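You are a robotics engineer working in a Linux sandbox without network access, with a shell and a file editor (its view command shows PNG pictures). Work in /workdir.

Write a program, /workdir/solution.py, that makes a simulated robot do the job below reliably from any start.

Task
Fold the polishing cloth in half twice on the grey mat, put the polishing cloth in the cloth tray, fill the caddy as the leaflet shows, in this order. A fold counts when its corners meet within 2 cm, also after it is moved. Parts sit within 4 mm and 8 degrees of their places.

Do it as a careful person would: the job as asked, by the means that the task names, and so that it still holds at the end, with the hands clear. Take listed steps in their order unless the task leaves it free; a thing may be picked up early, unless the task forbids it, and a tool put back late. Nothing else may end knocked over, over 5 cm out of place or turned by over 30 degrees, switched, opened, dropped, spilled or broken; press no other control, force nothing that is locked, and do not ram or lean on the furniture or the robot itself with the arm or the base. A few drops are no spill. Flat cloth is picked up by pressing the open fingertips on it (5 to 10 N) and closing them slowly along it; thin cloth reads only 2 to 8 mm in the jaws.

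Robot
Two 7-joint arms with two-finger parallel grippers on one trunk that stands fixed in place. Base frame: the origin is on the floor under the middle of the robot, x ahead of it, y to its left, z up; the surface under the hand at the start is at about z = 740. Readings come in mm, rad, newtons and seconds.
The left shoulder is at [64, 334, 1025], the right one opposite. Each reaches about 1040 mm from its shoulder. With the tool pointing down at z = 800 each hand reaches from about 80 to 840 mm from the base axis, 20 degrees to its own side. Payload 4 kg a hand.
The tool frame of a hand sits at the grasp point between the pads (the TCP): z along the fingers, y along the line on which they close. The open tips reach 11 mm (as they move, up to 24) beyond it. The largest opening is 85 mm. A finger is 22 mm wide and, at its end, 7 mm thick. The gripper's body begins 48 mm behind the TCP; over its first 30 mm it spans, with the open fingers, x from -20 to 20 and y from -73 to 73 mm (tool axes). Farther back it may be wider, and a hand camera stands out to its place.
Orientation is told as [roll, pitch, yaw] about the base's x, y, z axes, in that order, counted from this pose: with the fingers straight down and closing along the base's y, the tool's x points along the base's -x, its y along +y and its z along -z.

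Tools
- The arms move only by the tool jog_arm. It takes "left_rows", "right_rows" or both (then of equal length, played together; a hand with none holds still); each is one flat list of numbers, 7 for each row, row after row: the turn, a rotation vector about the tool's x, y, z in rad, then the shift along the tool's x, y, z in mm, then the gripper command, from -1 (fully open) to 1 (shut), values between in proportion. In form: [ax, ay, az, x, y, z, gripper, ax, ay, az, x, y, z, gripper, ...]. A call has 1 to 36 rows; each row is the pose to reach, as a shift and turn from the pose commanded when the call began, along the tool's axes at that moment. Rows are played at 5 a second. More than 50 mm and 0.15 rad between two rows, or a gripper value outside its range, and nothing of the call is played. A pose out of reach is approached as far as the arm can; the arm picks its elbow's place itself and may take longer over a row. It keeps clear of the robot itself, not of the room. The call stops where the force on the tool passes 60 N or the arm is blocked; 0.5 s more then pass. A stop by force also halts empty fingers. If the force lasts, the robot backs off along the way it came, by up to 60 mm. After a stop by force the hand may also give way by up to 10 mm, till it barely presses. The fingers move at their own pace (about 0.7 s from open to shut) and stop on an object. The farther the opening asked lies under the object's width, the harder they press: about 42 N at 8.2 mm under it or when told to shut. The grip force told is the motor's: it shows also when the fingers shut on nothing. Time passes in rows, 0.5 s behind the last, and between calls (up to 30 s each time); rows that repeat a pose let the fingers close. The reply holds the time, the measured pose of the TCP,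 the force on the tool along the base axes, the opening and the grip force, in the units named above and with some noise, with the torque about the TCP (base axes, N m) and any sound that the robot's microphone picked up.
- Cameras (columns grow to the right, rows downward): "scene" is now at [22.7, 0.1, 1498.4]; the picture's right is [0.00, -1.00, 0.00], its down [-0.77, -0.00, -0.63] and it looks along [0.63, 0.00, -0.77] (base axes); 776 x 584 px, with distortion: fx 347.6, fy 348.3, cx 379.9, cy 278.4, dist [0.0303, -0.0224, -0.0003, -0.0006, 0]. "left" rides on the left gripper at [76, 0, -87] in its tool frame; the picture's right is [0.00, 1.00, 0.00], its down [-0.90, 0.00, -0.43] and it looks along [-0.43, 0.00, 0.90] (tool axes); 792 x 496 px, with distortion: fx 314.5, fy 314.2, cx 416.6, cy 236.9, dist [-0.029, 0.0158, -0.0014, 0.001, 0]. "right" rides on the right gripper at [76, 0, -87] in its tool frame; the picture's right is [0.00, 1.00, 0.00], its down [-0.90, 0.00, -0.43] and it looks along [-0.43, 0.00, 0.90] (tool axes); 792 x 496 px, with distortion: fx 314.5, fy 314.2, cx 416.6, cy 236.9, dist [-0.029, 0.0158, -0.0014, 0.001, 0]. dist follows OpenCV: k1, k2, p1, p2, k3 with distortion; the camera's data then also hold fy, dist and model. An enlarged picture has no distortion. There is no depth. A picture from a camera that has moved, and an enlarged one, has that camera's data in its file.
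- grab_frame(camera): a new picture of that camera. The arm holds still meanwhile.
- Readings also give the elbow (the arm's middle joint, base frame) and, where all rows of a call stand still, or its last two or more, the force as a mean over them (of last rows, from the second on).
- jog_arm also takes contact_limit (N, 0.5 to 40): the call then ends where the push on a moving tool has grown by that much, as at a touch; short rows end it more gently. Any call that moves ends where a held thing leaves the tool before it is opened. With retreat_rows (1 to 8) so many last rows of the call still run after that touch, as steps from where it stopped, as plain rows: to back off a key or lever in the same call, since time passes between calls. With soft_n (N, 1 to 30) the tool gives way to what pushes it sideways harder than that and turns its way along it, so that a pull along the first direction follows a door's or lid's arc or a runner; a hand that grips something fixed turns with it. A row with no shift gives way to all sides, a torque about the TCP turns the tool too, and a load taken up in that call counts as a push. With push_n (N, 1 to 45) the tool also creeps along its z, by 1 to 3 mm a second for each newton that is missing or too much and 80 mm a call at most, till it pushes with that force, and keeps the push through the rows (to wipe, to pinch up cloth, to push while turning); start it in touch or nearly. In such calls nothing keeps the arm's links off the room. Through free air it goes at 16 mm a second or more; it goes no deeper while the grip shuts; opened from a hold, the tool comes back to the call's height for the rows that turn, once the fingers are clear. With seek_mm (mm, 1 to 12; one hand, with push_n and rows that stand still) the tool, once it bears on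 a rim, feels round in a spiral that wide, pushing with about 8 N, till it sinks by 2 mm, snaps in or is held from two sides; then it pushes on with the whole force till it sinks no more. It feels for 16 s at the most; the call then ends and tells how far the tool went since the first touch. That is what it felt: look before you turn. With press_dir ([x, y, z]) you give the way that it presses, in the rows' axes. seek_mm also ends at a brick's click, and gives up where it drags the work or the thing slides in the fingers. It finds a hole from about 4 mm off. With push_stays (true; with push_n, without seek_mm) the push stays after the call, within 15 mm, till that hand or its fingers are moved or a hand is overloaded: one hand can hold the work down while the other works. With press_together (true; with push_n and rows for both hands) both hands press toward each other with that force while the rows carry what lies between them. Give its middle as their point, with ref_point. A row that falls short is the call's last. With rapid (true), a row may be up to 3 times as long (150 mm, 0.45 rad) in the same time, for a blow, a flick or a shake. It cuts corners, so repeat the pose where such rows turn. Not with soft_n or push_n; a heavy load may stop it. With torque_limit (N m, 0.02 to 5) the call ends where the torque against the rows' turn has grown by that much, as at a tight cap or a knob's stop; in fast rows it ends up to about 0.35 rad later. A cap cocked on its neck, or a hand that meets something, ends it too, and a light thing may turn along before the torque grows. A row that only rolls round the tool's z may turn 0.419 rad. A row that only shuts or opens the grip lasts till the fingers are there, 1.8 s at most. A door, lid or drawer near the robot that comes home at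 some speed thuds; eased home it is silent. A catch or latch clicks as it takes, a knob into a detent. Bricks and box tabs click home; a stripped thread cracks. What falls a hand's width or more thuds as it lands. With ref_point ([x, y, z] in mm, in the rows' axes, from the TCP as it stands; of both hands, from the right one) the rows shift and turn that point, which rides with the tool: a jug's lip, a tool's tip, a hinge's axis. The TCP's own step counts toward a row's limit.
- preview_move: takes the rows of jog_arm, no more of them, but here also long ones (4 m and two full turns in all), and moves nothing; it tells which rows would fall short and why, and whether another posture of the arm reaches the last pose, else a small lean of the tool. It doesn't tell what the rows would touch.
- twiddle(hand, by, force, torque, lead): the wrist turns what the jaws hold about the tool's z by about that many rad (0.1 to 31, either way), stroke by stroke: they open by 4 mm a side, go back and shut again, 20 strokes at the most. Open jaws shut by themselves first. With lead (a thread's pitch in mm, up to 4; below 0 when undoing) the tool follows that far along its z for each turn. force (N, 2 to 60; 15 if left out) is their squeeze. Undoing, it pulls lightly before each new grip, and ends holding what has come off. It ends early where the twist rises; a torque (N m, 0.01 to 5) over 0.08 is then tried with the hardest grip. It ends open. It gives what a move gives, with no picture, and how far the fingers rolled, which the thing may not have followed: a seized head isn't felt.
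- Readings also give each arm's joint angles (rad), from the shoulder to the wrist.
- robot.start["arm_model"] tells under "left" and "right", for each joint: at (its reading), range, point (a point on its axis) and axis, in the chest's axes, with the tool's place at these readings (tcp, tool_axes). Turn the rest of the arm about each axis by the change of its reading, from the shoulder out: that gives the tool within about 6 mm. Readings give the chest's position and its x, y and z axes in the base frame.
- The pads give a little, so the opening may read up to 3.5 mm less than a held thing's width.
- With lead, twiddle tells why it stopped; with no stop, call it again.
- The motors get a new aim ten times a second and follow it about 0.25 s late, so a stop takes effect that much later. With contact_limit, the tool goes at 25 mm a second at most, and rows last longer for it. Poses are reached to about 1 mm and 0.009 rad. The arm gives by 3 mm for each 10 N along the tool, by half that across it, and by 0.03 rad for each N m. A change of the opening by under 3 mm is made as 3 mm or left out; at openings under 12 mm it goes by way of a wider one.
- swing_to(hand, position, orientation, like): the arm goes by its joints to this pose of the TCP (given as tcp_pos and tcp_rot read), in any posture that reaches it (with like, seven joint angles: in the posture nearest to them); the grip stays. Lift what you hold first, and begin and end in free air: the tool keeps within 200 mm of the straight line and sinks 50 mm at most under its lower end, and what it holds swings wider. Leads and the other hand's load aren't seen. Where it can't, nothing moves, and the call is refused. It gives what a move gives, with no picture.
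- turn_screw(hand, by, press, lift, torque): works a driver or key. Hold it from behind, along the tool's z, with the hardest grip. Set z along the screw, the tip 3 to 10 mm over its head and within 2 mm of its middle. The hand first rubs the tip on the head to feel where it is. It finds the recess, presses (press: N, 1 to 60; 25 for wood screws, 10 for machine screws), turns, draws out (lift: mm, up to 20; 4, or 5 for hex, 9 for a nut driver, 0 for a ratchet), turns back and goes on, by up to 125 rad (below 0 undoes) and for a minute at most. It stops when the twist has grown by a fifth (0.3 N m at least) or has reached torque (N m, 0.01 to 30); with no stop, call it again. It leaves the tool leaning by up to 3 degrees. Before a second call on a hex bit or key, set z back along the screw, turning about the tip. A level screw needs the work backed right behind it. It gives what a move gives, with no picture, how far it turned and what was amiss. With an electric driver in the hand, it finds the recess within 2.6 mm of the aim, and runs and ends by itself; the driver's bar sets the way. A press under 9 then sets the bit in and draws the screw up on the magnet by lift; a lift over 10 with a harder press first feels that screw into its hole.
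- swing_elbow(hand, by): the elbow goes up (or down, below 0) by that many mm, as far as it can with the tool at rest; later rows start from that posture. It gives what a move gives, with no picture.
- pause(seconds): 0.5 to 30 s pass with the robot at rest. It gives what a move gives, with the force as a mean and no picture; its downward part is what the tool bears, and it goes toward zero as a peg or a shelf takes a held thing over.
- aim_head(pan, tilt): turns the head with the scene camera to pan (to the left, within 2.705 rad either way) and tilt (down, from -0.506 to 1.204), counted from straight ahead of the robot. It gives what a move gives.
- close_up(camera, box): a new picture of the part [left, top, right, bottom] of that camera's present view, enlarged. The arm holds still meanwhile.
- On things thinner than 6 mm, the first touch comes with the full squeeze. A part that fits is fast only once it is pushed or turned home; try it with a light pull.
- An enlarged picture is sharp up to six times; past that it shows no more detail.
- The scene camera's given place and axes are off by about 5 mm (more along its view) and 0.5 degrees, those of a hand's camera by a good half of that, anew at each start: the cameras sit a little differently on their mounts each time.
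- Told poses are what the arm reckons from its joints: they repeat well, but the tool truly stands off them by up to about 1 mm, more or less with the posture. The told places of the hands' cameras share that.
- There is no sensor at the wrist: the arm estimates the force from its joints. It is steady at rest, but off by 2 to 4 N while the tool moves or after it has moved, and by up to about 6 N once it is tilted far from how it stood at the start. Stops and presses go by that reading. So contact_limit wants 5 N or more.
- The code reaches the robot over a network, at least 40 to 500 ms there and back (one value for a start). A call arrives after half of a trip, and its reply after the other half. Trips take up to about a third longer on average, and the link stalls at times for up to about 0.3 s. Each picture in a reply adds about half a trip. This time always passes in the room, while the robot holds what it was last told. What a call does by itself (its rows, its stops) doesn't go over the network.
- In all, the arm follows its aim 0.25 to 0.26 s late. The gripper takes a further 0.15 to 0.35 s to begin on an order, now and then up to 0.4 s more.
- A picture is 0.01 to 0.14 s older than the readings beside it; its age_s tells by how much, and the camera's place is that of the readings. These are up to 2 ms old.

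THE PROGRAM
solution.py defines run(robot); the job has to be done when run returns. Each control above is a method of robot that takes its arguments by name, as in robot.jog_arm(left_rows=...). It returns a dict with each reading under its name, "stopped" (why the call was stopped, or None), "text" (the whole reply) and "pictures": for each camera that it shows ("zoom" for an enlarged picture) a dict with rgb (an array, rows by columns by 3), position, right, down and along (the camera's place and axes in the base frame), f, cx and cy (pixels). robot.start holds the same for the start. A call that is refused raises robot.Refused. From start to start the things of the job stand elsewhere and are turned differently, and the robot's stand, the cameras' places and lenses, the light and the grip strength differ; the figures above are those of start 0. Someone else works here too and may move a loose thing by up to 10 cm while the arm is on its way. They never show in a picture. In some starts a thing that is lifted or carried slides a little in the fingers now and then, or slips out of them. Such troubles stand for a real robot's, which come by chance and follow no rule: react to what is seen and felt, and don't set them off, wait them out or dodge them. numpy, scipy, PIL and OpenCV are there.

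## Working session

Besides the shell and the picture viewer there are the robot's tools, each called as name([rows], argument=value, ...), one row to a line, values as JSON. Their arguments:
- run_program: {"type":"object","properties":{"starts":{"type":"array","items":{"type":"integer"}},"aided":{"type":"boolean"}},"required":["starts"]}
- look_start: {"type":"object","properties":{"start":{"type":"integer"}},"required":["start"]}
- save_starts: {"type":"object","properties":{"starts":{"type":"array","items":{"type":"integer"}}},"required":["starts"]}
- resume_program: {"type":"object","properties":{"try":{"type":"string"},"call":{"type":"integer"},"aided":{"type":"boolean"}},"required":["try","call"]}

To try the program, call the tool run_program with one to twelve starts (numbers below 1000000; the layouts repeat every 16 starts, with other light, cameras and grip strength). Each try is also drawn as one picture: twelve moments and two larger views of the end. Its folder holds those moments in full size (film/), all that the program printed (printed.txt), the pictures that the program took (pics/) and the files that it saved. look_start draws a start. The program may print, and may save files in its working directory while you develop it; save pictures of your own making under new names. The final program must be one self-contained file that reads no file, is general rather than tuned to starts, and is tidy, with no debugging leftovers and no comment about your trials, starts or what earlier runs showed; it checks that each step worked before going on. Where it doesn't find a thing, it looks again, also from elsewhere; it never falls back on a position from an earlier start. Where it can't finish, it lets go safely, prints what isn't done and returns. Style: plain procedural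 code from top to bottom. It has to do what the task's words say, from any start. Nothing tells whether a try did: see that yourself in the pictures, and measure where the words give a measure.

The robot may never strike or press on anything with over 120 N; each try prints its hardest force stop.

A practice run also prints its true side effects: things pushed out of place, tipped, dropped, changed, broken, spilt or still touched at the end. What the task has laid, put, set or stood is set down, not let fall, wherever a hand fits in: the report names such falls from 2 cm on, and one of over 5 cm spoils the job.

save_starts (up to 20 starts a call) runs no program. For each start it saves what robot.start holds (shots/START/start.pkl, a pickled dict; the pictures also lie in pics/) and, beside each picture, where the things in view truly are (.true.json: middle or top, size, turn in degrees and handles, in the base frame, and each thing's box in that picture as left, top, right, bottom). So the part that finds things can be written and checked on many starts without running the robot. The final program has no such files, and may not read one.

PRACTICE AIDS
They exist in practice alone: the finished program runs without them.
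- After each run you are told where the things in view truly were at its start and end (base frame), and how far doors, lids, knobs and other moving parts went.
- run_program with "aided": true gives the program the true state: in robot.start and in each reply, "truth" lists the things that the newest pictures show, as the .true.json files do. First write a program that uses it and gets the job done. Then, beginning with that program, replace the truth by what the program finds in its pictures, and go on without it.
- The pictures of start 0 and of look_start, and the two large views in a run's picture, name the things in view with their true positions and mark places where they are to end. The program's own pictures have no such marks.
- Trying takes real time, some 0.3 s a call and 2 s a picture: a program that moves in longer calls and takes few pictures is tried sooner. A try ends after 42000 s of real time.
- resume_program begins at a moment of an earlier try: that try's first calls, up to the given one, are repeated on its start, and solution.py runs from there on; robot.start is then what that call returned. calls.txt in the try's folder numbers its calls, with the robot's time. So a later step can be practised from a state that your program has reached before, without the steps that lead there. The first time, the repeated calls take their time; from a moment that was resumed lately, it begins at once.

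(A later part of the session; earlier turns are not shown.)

```bash
cd /workdir && ls -la solution.py src/ && cat dev/build.sh && wc -l src/*.py && diff -r src dev/src_070 && echo same
```

```text
-rw-r--r-- 1 agent agent 101981 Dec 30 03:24 solution.py

src/:
total 128
drwxr-xr-x  2 agent agent  4096 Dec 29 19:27 .
drwxr-xr-x 10 agent agent  4096 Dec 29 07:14 ..
-rw-r--r--  1 agent agent 10420 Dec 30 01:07 a_core.py
-rw-r--r--  1 agent agent  5393 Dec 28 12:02 c_camera.py
-rw-r--r--  1 agent agent 10134 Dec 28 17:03 d_things.py
-rw-r--r--  1 agent agent  6361 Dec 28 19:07 e_paths.py
-rw-r--r--  1 agent agent 16902 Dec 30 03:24 f_parts.py
-rw-r--r--  1 agent agent 42204 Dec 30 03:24 g_cloth.py
-rw-r--r--  1 agent agent  6363 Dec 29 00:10 x_run.py
-rw-r--r--  1 agent agent  4187 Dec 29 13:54 z_dev.py
#!/bin/bash
# dev/build.sh [experiment files]  -> solution.py with the spy;   dev/build.sh final -> clean solution.py
cd /workdir
if [ "$1" = final ]; then cat src/[a-y]_*.py | grep -v '#dbg$' > solution.py; else cat src/[a-y]_*.py "$@" src/z_dev.py > solution.py; fi
python3 -m py_compile solution.py && date
   254 src/a_core.py
   112 src/c_camera.py
   186 src/d_things.py
   122 src/e_paths.py
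   333 src/f_parts.py
   799 src/g_cloth.py
   141 src/x_run.py
    65 src/z_dev.py
  2012 total
same
```

run_program(starts=[1456,1457,1458,1459,1460,1461,1462,1463,1464,1465,1466,1467], aided=true)

```text
start 1456: the program ran to its end; ended at 690 s after 320 calls; force stops 0; side effects: none; picture: runs/070_start1456/film.png
truly, at the start (base frame, mm): polishing cloth middle [626.0, -17.0, 757.0], its own corners [[721.0, -24.0, 747.0], [672.0, -97.0, 741.0], [537.0, -4.0, 741.0], [664.0, 80.0, 741.0]], 26% lying open; grey mat top [748.0, -35.0, 740.0], turned -90.0 degrees; tray top [618.0, 300.0, 744.0], turned -90.0 degrees; four-hole caddy middle [623.0, -223.0, 754.0], turned 147.0 degrees; cleaner bottle middle [901.0, -445.0, 796.0], turned 73.0 degrees; dust blower middle [618.0, -462.0, 804.0], turned 132.0 degrees; swab tube middle [542.0, -399.0, 782.0], turned 159.0 degrees; lens brush middle [465.0, -322.0, 748.0], turned 77.0 degrees; cloth tray middle [618.0, 300.0, 751.0], turned -90.0 degrees
truly, at the end (base frame, mm): polishing cloth middle [617.0, 300.0, 748.0], its own corners [[543.0, 238.0, 754.0], [542.0, 224.0, 752.0], [542.0, 218.0, 746.0], [545.0, 229.0, 757.0]], 26% lying open; grey mat top [748.0, -35.0, 740.0], turned -90.0 degrees; tray top [618.0, 300.0, 744.0], turned -90.0 degrees; four-hole caddy middle [622.0, -222.0, 754.0], turned 147.0 degrees; cleaner bottle middle [580.0, -285.0, 801.0], turned 73.0 degrees; dust blower middle [611.0, -237.0, 809.0], turned 132.0 degrees; swab tube middle [642.0, -190.0, 787.0], turned -156.0 degrees; lens brush middle [666.0, -151.0, 808.0], turned -75.0 degrees; cloth tray middle [618.0, 300.0, 751.0], turned -90.0 degrees
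spread 21.6
The cloth lies folded twice in the tray and the caddy is filled.

start 1457: the program ran to its end; ended at 811 s after 427 calls; force stops 0; side effects: none; picture: runs/070_start1457/film.png
truly, at the start (base frame, mm): polishing cloth middle [484.0, -39.0, 759.0], its own corners [[577.0, -45.0, 747.0], [541.0, -118.0, 747.0], [396.0, -44.0, 741.0], [453.0, 78.0, 741.0]], 27% lying open; grey mat top [648.0, -35.0, 740.0], turned -90.0 degrees; tray top [518.0, 300.0, 744.0], turned -90.0 degrees; four-hole caddy middle [572.0, -216.0, 754.0], turned -157.0 degrees; cleaner bottle middle [709.0, -330.0, 796.0], turned 71.0 degrees; dust blower middle [333.0, -321.0, 804.0], turned 40.0 degrees; swab tube middle [501.0, -363.0, 782.0], turned 31.0 degrees; lens brush middle [415.0, -286.0, 748.0], turned 94.0 degrees; cloth tray middle [518.0, 300.0, 751.0], turned -90.0 degrees; caddy leaflet middle [819.0, -48.0, 873.0], turned -109.0 degrees
truly, at the end (base frame, mm): polishing cloth middle [517.0, 307.0, 748.0], its own corners [[443.0, 238.0, 765.0], [448.0, 228.0, 745.0], [451.0, 226.0, 746.0], [450.0, 229.0, 754.0]], 26% lying open; grey mat top [648.0, -35.0, 740.0], turned -90.0 degrees; tray top [518.0, 300.0, 744.0], turned -90.0 degrees; four-hole caddy middle [576.0, -216.0, 754.0], turned -157.0 degrees; cleaner bottle middle [607.0, -285.0, 801.0], turned 71.0 degrees; dust blower middle [583.0, -232.0, 809.0], turned 130.0 degrees; swab tube middle [562.0, -181.0, 787.0], turned -32.0 degrees; lens brush middle [544.0, -139.0, 808.0], turned -15.0 degrees; cloth tray middle [518.0, 300.0, 751.0], turned -90.0 degrees; scrap tray middle [588.0, 530.0, 754.0], turned -90.0 degrees
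spread 23.9
The cloth lies folded twice in the tray and the caddy is filled.

start 1458: the program ran to its end; ended at 647 s after 295 calls; force stops 0; side effects: none; picture: runs/070_start1458/film.png
truly, at the start (base frame, mm): polishing cloth middle [443.0, 14.0, 758.0], its own corners [[539.0, 15.0, 746.0], [496.0, -63.0, 741.0], [356.0, 21.0, 741.0], [477.0, 101.0, 745.0]], 26% lying open; grey mat top [648.0, -35.0, 740.0], turned -90.0 degrees; tray top [518.0, 300.0, 744.0], turned -90.0 degrees; four-hole caddy middle [623.0, -371.0, 754.0], turned -38.0 degrees; cleaner bottle middle [471.0, -281.0, 796.0], turned 3.0 degrees; dust blower middle [493.0, -415.0, 804.0], turned 100.0 degrees; swab tube middle [567.0, -108.0, 782.0], turned -89.0 degrees; lens brush middle [423.0, -219.0, 748.0], turned 91.0 degrees; cloth tray middle [518.0, 300.0, 751.0], turned -90.0 degrees; caddy leaflet middle [827.0, -75.0, 873.0], turned -89.0 degrees
truly, at the end (base frame, mm): polishing cloth middle [513.0, 315.0, 749.0], its own corners [[442.0, 240.0, 757.0], [442.0, 242.0, 752.0], [444.0, 240.0, 745.0], [440.0, 243.0, 762.0]], 25% lying open; grey mat top [648.0, -35.0, 740.0], turned -90.0 degrees; tray top [518.0, 300.0, 744.0], turned -90.0 degrees; four-hole caddy middle [623.0, -371.0, 754.0], turned -38.0 degrees; cleaner bottle middle [670.0, -310.0, 801.0], turned 3.0 degrees; dust blower middle [635.0, -356.0, 809.0], turned 55.0 degrees; swab tube middle [600.0, -402.0, 787.0], turned -44.0 degrees; lens brush middle [572.0, -438.0, 808.0], turned -30.0 degrees; cloth tray middle [518.0, 300.0, 751.0], turned -90.0 degrees; scrap tray middle [588.0, 530.0, 754.0], turned -90.0 degrees
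spread 17.7
The cloth lies folded twice in the tray and the caddy is filled.

start 1459: the program ran to its end; ended at 797 s after 353 calls; force stops 0; side effects: none; picture: runs/070_start1459/film.png
truly, at the start (base frame, mm): polishing cloth middle [644.0, -39.0, 760.0], its own corners [[731.0, -46.0, 746.0], [662.0, -112.0, 741.0], [558.0, -4.0, 741.0], [709.0, 45.0, 743.0]], 24% lying open; grey mat top [748.0, -35.0, 740.0], turned -90.0 degrees; tray top [618.0, 300.0, 744.0], turned -90.0 degrees; four-hole caddy middle [678.0, -294.0, 754.0], turned -92.0 degrees; cleaner bottle middle [596.0, -136.0, 796.0], turned -25.0 degrees; dust blower middle [868.0, -440.0, 804.0], turned 87.0 degrees; swab tube middle [712.0, -376.0, 782.0], turned -160.0 degrees; lens brush middle [493.0, -279.0, 748.0], turned 68.0 degrees; cloth tray middle [618.0, 300.0, 751.0], turned -90.0 degrees
truly, at the end (base frame, mm): polishing cloth middle [613.0, 301.0, 748.0], its own corners [[548.0, 217.0, 755.0], [550.0, 220.0, 752.0], [547.0, 220.0, 745.0], [544.0, 232.0, 754.0]], 26% lying open; grey mat top [748.0, -35.0, 740.0], turned -90.0 degrees; tray top [618.0, 300.0, 744.0], turned -90.0 degrees; four-hole caddy middle [677.0, -292.0, 754.0], turned -93.0 degrees; cleaner bottle middle [754.0, -295.0, 801.0], turned -25.0 degrees; dust blower middle [695.0, -292.0, 809.0], turned 116.0 degrees; swab tube middle [639.0, -290.0, 787.0], turned -149.0 degrees; lens brush middle [593.0, -289.0, 808.0], turned 15.0 degrees; cloth tray middle [618.0, 300.0, 751.0], turned -90.0 degrees
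spread 15.6
The cloth lies folded twice in the tray and the caddy is filled.

start 1460: the program ran to its end; ended at 917 s after 414 calls; force stops 0; side effects: none; picture: runs/070_start1460/film.png
truly, at the start (base frame, mm): polishing cloth middle [616.0, -192.0, 761.0], its own corners [[698.0, -164.0, 752.0], [664.0, -240.0, 741.0], [502.0, -212.0, 741.0], [618.0, -86.0, 741.0]], 24% lying open; grey mat top [798.0, -135.0, 740.0], turned -90.0 degrees; tray top [668.0, 200.0, 744.0], turned -90.0 degrees; four-hole caddy middle [624.0, -451.0, 754.0], turned 1.0 degrees; cleaner bottle middle [797.0, -432.0, 796.0], turned -145.0 degrees; dust blower middle [705.0, -439.0, 804.0], turned -94.0 degrees; swab tube middle [510.0, -555.0, 782.0], turned -35.0 degrees; lens brush middle [530.0, -341.0, 748.0], turned 62.0 degrees; cloth tray middle [668.0, 200.0, 751.0], turned -90.0 degrees
truly, at the end (base frame, mm): polishing cloth middle [670.0, 205.0, 748.0], its own corners [[600.0, 121.0, 754.0], [605.0, 125.0, 752.0], [601.0, 128.0, 745.0], [607.0, 129.0, 754.0]], 26% lying open; grey mat top [798.0, -135.0, 740.0], turned -90.0 degrees; tray top [668.0, 200.0, 744.0], turned -90.0 degrees; four-hole caddy middle [623.0, -437.0, 754.0], turned 2.0 degrees; cleaner bottle middle [621.0, -361.0, 801.0], turned -100.0 degrees; dust blower middle [622.0, -420.0, 809.0], turned -51.0 degrees; swab tube middle [625.0, -474.0, 787.0], turned -19.0 degrees; lens brush middle [626.0, -521.0, 807.0], turned 0.0 degrees
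spread 11.4
The cloth lies folded twice in the tray and the caddy is filled.

start 1461: the program ran to its end; ended at 636 s after 311 calls; force stops 0; side effects: none; picture: runs/070_start1461/film.png
truly, at the start (base frame, mm): polishing cloth middle [625.0, -4.0, 758.0], its own corners [[704.0, 17.0, 750.0], [672.0, -60.0, 741.0], [512.0, -16.0, 741.0], [623.0, 120.0, 741.0]], 24% lying open; grey mat top [748.0, -35.0, 740.0], turned -90.0 degrees; tray top [618.0, 300.0, 744.0], turned -90.0 degrees; four-hole caddy middle [684.0, -239.0, 754.0], turned -132.0 degrees; cleaner bottle middle [594.0, -427.0, 796.0], turned -114.0 degrees; dust blower middle [781.0, -407.0, 804.0], turned -48.0 degrees; swab tube middle [467.0, -383.0, 782.0], turned 51.0 degrees; lens brush middle [528.0, -268.0, 748.0], turned 121.0 degrees
truly, at the end (base frame, mm): polishing cloth middle [617.0, 296.0, 748.0], its own corners [[552.0, 217.0, 759.0], [543.0, 221.0, 754.0], [545.0, 217.0, 746.0], [550.0, 226.0, 756.0]], 26% lying open; grey mat top [748.0, -35.0, 740.0], turned -90.0 degrees; tray top [618.0, 300.0, 744.0], turned -90.0 degrees; four-hole caddy middle [680.0, -227.0, 754.0], turned -131.0 degrees; cleaner bottle middle [736.0, -276.0, 801.0], turned -69.0 degrees; dust blower middle [693.0, -238.0, 809.0], turned -51.0 degrees; swab tube middle [651.0, -201.0, 787.0], turned 20.0 degrees; lens brush middle [617.0, -170.0, 808.0], turned -135.0 degrees; cloth tray middle [618.0, 300.0, 751.0], turned -90.0 degrees
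spread 14.8
The cloth lies folded twice in the tray and the caddy is filled.

start 1462: the program ran to its end; ended at 566 s after 282 calls; force stops 0; side effects: none; picture: runs/070_start1462/film.png
truly, at the start (base frame, mm): polishing cloth middle [527.0, -50.0, 759.0], its own corners [[617.0, -13.0, 744.0], [589.0, -94.0, 741.0], [423.0, -75.0, 741.0], [511.0, 58.0, 742.0]], 27% lying open; grey mat top [648.0, -35.0, 740.0], turned -90.0 degrees; tray top [518.0, 300.0, 744.0], turned -90.0 degrees; four-hole caddy middle [543.0, -305.0, 754.0], turned -98.0 degrees; cleaner bottle middle [731.0, -423.0, 796.0], turned 19.0 degrees; dust blower middle [376.0, -82.0, 804.0], turned -70.0 degrees; swab tube middle [631.0, -100.0, 782.0], turned -140.0 degrees; lens brush middle [364.0, -304.0, 748.0], turned 113.0 degrees; cloth tray middle [518.0, 300.0, 751.0], turned -90.0 degrees; caddy leaflet middle [838.0, -124.0, 873.0], turned -102.0 degrees
truly, at the end (base frame, mm): polishing cloth middle [521.0, 277.0, 748.0], its own corners [[462.0, 190.0, 753.0], [454.0, 194.0, 752.0], [451.0, 200.0, 745.0], [449.0, 208.0, 755.0]], 27% lying open; grey mat top [648.0, -35.0, 740.0], turned -90.0 degrees; tray top [518.0, 300.0, 744.0], turned -90.0 degrees; four-hole caddy middle [543.0, -306.0, 754.0], turned -98.0 degrees; cleaner bottle middle [619.0, -316.0, 801.0], turned 19.0 degrees; dust blower middle [561.0, -308.0, 809.0], turned -55.0 degrees; swab tube middle [506.0, -301.0, 787.0], turned -139.0 degrees; lens brush middle [459.0, -295.0, 807.0], turned -75.0 degrees; cloth tray middle [518.0, 300.0, 751.0], turned -90.0 degrees; scrap tray middle [588.0, 530.0, 754.0], turned -90.0 degrees
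spread 22.3
The cloth lies folded twice in the tray and the caddy is filled.

start 1463: the program ran to its end; ended at 657 s after 355 calls; force stops 0; side effects: none; picture: runs/070_start1463/film.png
truly, at the start (base frame, mm): polishing cloth middle [526.0, 1.0, 758.0], its own corners [[611.0, 1.0, 743.0], [557.0, -70.0, 742.0], [436.0, 12.0, 741.0], [528.0, 118.0, 741.0]], 24% lying open; grey mat top [648.0, -35.0, 740.0], turned -90.0 degrees; tray top [518.0, 300.0, 744.0], turned -90.0 degrees; four-hole caddy middle [581.0, -228.0, 754.0], turned 171.0 degrees; cleaner bottle middle [330.0, -181.0, 796.0], turned -71.0 degrees; dust blower middle [566.0, -425.0, 804.0], turned -157.0 degrees; swab tube middle [428.0, -218.0, 782.0], turned -147.0 degrees; lens brush middle [401.0, -381.0, 748.0], turned 116.0 degrees; cloth tray middle [518.0, 300.0, 751.0], turned -90.0 degrees
truly, at the end (base frame, mm): polishing cloth middle [516.0, 308.0, 748.0], its own corners [[452.0, 225.0, 754.0], [444.0, 235.0, 753.0], [445.0, 231.0, 745.0], [453.0, 226.0, 756.0]], 26% lying open; grey mat top [648.0, -35.0, 740.0], turned -90.0 degrees; tray top [518.0, 300.0, 744.0], turned -90.0 degrees; four-hole caddy middle [583.0, -228.0, 754.0], turned 171.0 degrees; cleaner bottle middle [572.0, -303.0, 801.0], turned -70.0 degrees; dust blower middle [580.0, -244.0, 809.0], turned -157.0 degrees; swab tube middle [589.0, -189.0, 787.0], turned -72.0 degrees; lens brush middle [596.0, -145.0, 808.0], turned -75.0 degrees; cloth tray middle [518.0, 300.0, 751.0], turned -90.0 degrees; scrap tray middle [588.0, 530.0, 754.0], turned -90.0 degrees
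spread 14.5
The cloth lies folded twice in the tray and the caddy is filled.

start 1464: the program ran to its end; ended at 1170 s after 532 calls; force stops 0; side effects: cl cloth is still touched; picture: runs/070_start1464/film.png
truly, at the start (base frame, mm): polishing cloth middle [412.0, -35.0, 760.0], its own corners [[500.0, -40.0, 747.0], [452.0, -116.0, 741.0], [325.0, -32.0, 741.0], [425.0, 73.0, 741.0]], 24% lying open; grey mat top [598.0, -85.0, 740.0], turned -90.0 degrees; tray top [468.0, 250.0, 744.0], turned -90.0 degrees; four-hole caddy middle [412.0, -268.0, 754.0], turned 171.0 degrees; cleaner bottle middle [476.0, -525.0, 796.0], turned -143.0 degrees; dust blower middle [633.0, -353.0, 804.0], turned -52.0 degrees; swab tube middle [603.0, -209.0, 782.0], turned 22.0 degrees; lens brush middle [318.0, -409.0, 748.0], turned 84.0 degrees; cloth tray middle [468.0, 250.0, 751.0], turned -90.0 degrees; caddy leaflet middle [789.0, -287.0, 873.0], turned -89.0 degrees
truly, at the end (base frame, mm): polishing cloth middle [527.0, -215.0, 762.0], its own corners [[638.0, -242.0, 786.0], [508.0, -220.0, 741.0], [489.0, -157.0, 743.0], [588.0, -271.0, 787.0]], 23% lying open; grey mat top [598.0, -85.0, 740.0], turned -90.0 degrees; tray top [468.0, 254.0, 744.0], turned -89.0 degrees; four-hole caddy middle [414.0, -379.0, 754.0], turned 172.0 degrees; cleaner bottle middle [476.0, -525.0, 796.0], turned -143.0 degrees; dust blower middle [614.0, -362.0, 804.0], turned -52.0 degrees; swab tube middle [514.0, -381.0, 782.0], turned 22.0 degrees; lens brush middle [318.0, -409.0, 748.0], turned 84.0 degrees; caddy leaflet middle [789.0, -287.0, 873.0], turned -89.0 degrees; cloth tray middle [468.0, 254.0, 751.0], turned -89.0 degrees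; scrap tray middle [538.0, 480.0, 754.0], turned -90.0 degrees
              ~~~~~^^^^^^^^^^^^^
  File "solution.py", line 1378, in trail
    return cloth_outline(spot(110, 0), 230)
  File "solution.py", line 1093, in cloth_outline
    view = look("scene", centre, radius)
  File "solution.py", line 303, in look
    picture = state["robot"].close_up(camera=camera, box=box)["pictures"]["zoom"]
              ~~~~~~~~~~~~~~~~~~~~~~~^^^^^^^^^^^^^^^^^^^^^^^^
  File "solution.py", line 1971, in call
    if time.time() - s.t0 > globals().get('LIMIT', 1e9): raise TimeoutError
                                                         ^^^^^^^^^^^^^^^^^^
TimeoutError

start 1465: the program ran to its end; ended at 1088 s after 537 calls; force stops 0; side effects: cl cloth is still touched; picture: runs/070_start1465/film.png
truly, at the start (base frame, mm): polishing cloth middle [455.0, 22.0, 759.0], its own corners [[541.0, 63.0, 747.0], [518.0, -21.0, 741.0], [366.0, -10.0, 741.0], [432.0, 128.0, 745.0]], 27% lying open; grey mat top [648.0, -35.0, 740.0], turned -90.0 degrees; tray top [518.0, 300.0, 744.0], turned -90.0 degrees; four-hole caddy middle [509.0, -289.0, 754.0], turned 20.0 degrees; cleaner bottle middle [670.0, -252.0, 796.0], turned 63.0 degrees; dust blower middle [672.0, -358.0, 804.0], turned -29.0 degrees; swab tube middle [361.0, -166.0, 782.0], turned 105.0 degrees; lens brush middle [385.0, -339.0, 748.0], turned 96.0 degrees; caddy leaflet middle [835.0, -119.0, 873.0], turned -94.0 degrees; cloth tray middle [518.0, 300.0, 751.0], turned -90.0 degrees
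truly, at the end (base frame, mm): polishing cloth middle [518.0, 298.0, 751.0], its own corners [[450.0, 225.0, 749.0], [450.0, 230.0, 767.0], [447.0, 224.0, 766.0], [461.0, 230.0, 748.0]], 23% lying open; grey mat top [648.0, -35.0, 740.0], turned -90.0 degrees; tray top [518.0, 300.0, 744.0], turned -90.0 degrees; four-hole caddy middle [509.0, -328.0, 754.0], turned 20.0 degrees; cleaner bottle middle [607.0, -316.0, 796.0], turned 64.0 degrees; dust blower middle [672.0, -358.0, 804.0], turned -29.0 degrees; swab tube middle [425.0, -297.0, 782.0], turned 105.0 degrees; lens brush middle [385.0, -339.0, 748.0], turned 96.0 degrees; cloth tray middle [518.0, 300.0, 751.0], turned -90.0 degrees; scrap tray middle [588.0, 530.0, 754.0], turned -90.0 degrees; new thumb stick middle [545.0, 712.0, 766.0], turned -90.0 degrees; controller faceplate middle [548.0, 735.0, 761.0], turned -90.0 degrees; game controller middle [524.0, 735.0, 751.0], turned -90.0 degrees; new thumb stick middle [545.0, 758.0, 766.0], turned -90.0 degrees
^
  File "solution.py", line 1298, in release
    move({hand: (state["aim"][hand][0] + 3 * Z, None, 24) for hand in hands}, hold=1)
    ~~~~^^^^^^^^^^^^^^^^^^^^^^^^^^^^^^^^^^^^^^^^^^^^^^^^^^^^^^^^^^^^^^^^^^^^^^^^^^^^^
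  File "solution.py", line 183, in move
    state["now"] = now = state["robot"].jog_arm(**lists, **options)
                         ~~~~~~~~~~~~~~~~~~~~~~^^^^^^^^^^^^^^^^^^^^
  File "solution.py", line 1971, in call
    if time.time() - s.t0 > globals().get('LIMIT', 1e9): raise TimeoutError
                                                         ^^^^^^^^^^^^^^^^^^
TimeoutError

start 1466: the program ran to its end; ended at 1166 s after 587 calls; force stops 0; side effects: cl cloth is still touched; picture: runs/070_start1466/film.png
truly, at the start (base frame, mm): polishing cloth middle [512.0, 8.0, 758.0], its own corners [[602.0, 45.0, 748.0], [571.0, -37.0, 741.0], [412.0, -29.0, 741.0], [502.0, 107.0, 745.0]], 27% lying open; grey mat top [698.0, -35.0, 740.0], turned -90.0 degrees; tray top [568.0, 300.0, 744.0], turned -90.0 degrees; four-hole caddy middle [621.0, -320.0, 754.0], turned -100.0 degrees; cleaner bottle middle [534.0, -412.0, 796.0], turned 64.0 degrees; dust blower middle [741.0, -466.0, 804.0], turned -146.0 degrees; swab tube middle [559.0, -151.0, 782.0], turned 5.0 degrees; lens brush middle [467.0, -383.0, 748.0], turned 84.0 degrees; cloth tray middle [568.0, 300.0, 751.0], turned -90.0 degrees
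truly, at the end (base frame, mm): polishing cloth middle [552.0, -13.0, 744.0], its own corners [[444.0, 160.0, 752.0], [399.0, -146.0, 741.0], [621.0, -172.0, 743.0], [598.0, 126.0, 752.0]], 77% lying open; grey mat top [698.0, -35.0, 740.0], turned -90.0 degrees; tray top [568.0, 300.0, 744.0], turned -90.0 degrees; four-hole caddy middle [621.0, -320.0, 754.0], turned -100.0 degrees; cleaner bottle middle [534.0, -412.0, 796.0], turned 64.0 degrees; dust blower middle [741.0, -466.0, 804.0], turned -146.0 degrees; swab tube middle [396.0, -293.0, 782.0], turned 8.0 degrees; lens brush middle [467.0, -383.0, 748.0], turned 84.0 degrees; cloth tray middle [568.0, 300.0, 751.0], turned -90.0 degrees; scrap tray middle [638.0, 530.0, 754.0], turned -90.0 degrees
nch
    sweep(grips, layers, 0.68 * layers + more * (layers == 1))
    ~~~~~^^^^^^^^^^^^^^^^^^^^^^^^^^^^^^^^^^^^^^^^^^^^^^^^^^^^^
  File "solution.py", line 1270, in sweep
    move(shut, hold=3)
    ~~~~^^^^^^^^^^^^^^
  File "solution.py", line 183, in move
    state["now"] = now = state["robot"].jog_arm(**lists, **options)
                         ~~~~~~~~~~~~~~~~~~~~~~^^^^^^^^^^^^^^^^^^^^
  File "solution.py", line 1971, in call
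    if time.time() - s.t0 > globals().get('LIMIT', 1e9): raise TimeoutError
                                                         ^^^^^^^^^^^^^^^^^^
TimeoutError

start 1467: the program ran to its end; ended at 738 s after 371 calls; force stops 0; side effects: none; picture: runs/070_start1467/film.png
truly, at the start (base frame, mm): polishing cloth middle [580.0, -143.0, 759.0], its own corners [[667.0, -138.0, 748.0], [622.0, -205.0, 741.0], [493.0, -136.0, 741.0], [590.0, -27.0, 741.0]], 23% lying open; grey mat top [748.0, -85.0, 740.0], turned -90.0 degrees; tray top [618.0, 250.0, 744.0], turned -90.0 degrees; four-hole caddy middle [676.0, -361.0, 754.0], turned 83.0 degrees; cleaner bottle middle [447.0, -476.0, 796.0], turned 16.0 degrees; dust blower middle [660.0, -467.0, 804.0], turned 33.0 degrees; swab tube middle [569.0, -499.0, 782.0], turned -175.0 degrees; lens brush middle [504.0, -390.0, 748.0], turned 84.0 degrees; cloth tray middle [618.0, 250.0, 751.0], turned -90.0 degrees
truly, at the end (base frame, mm): polishing cloth middle [613.0, 255.0, 748.0], its own corners [[535.0, 181.0, 756.0], [537.0, 183.0, 753.0], [540.0, 187.0, 745.0], [540.0, 188.0, 759.0]], 26% lying open; grey mat top [748.0, -85.0, 740.0], turned -90.0 degrees; tray top [618.0, 250.0, 744.0], turned -90.0 degrees; four-hole caddy middle [676.0, -361.0, 754.0], turned 83.0 degrees; cleaner bottle middle [600.0, -351.0, 801.0], turned 18.0 degrees; dust blower middle [659.0, -359.0, 809.0], turned -12.0 degrees; swab tube middle [715.0, -365.0, 787.0], turned -151.0 degrees; lens brush middle [761.0, -371.0, 807.0], turned -75.0 degrees; cloth tray middle [618.0, 250.0, 751.0], turned -90.0 degrees
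spread 14.0
The cloth lies folded twice in the tray and the caddy is filled.
```

```bash
cd /workdir && for s in 1456 1457 1458 1459 1460 1461 1462 1463 1464 1465 1466 1467; do echo "== $s"; grep -h 'FAILED fold_cloth\|^square\|^K tray' runs/070_start$s/out.txt | cut -c1-170; done
```

```text
== 1456
square [162,166] 376.77 214.39
square [167,166] -24.53 -40.46
square [163,167] -25.70 -41.29
K tray [[90,260,14],[89,246,12],[89,240,6],[92,251,17]] 25.00 21.60
== 1457
FAILED fold_cloth the corners of the first fold won't meet
square [165,159] 370.30 210.68
square [166,162] -20.33 -51.68
square [167,161] -21.06 -51.00
K tray [[48,263,25],[53,253,5],[56,251,6],[55,254,14]] 25.00 23.90
== 1458
square [161,164] 398.01 230.64
square [163,160] -14.15 -58.80
square [163,161] -14.07 -58.87
K tray [[47,264,17],[47,266,12],[49,264,5],[45,267,22]] 28.00 17.70
== 1459
square [159,168] 375.99 208.50
square [168,163] -22.17 -48.31
square [168,164] -22.44 -47.25
K tray [[95,240,15],[97,243,12],[94,243,5],[91,255,14]] 26.00 15.60
== 1460
square [161,169] 375.61 212.55
square [167,164] -20.98 -50.02
square [167,164] -20.46 -49.99
K tray [[96,244,14],[101,248,12],[97,251,5],[103,252,14]] 25.00 11.40
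== 1461
square [159,171] 374.17 212.48
square [176,160] -16.68 -41.16
square [176,160] -16.62 -40.99
K tray [[99,239,19],[90,243,14],[92,239,6],[97,248,16]] 27.00 14.80
== 1462
square [163,169] 377.98 211.31
square [162,168] 381.00 210.79
square [160,179] -9.65 -52.85
square [167,169] -8.88 -54.98
K tray [[67,212,13],[59,216,12],[56,222,5],[54,230,15]] 26.00 22.30
== 1463
square [161,165] 404.55 232.24
square [167,160] -18.87 -54.04
square [167,160] -19.73 -53.22
K tray [[57,250,14],[49,260,13],[50,256,5],[58,251,16]] 22.00 14.50
== 1464
FAILED fold_cloth the second fold is far out
square [162,180] 394.82 216.58
FAILED fold_cloth the layers of the cloth don't lie on each other
FAILED fold_cloth the cloth won't lie flat
FAILED fold_cloth the right arm was stopped on its way
== 1465
FAILED fold_cloth the second fold is far out
FAILED fold_cloth the cloth won't lie flat
square [160,167] 390.08 209.08
== 1466
FAILED fold_cloth the right elbow would come too near the wall
FAILED fold_cloth a layer of the cloth flipped over
square [171,172] 375.90 199.89
FAILED fold_cloth the layers of the cloth don't lie on each other
== 1467
square [160,171] 394.22 206.29
square [164,166] -20.96 -48.30
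square [165,165] -19.78 -48.26
K tray [[80,256,16],[82,258,13],[85,262,5],[85,263,19]] 21.00 14.00
```

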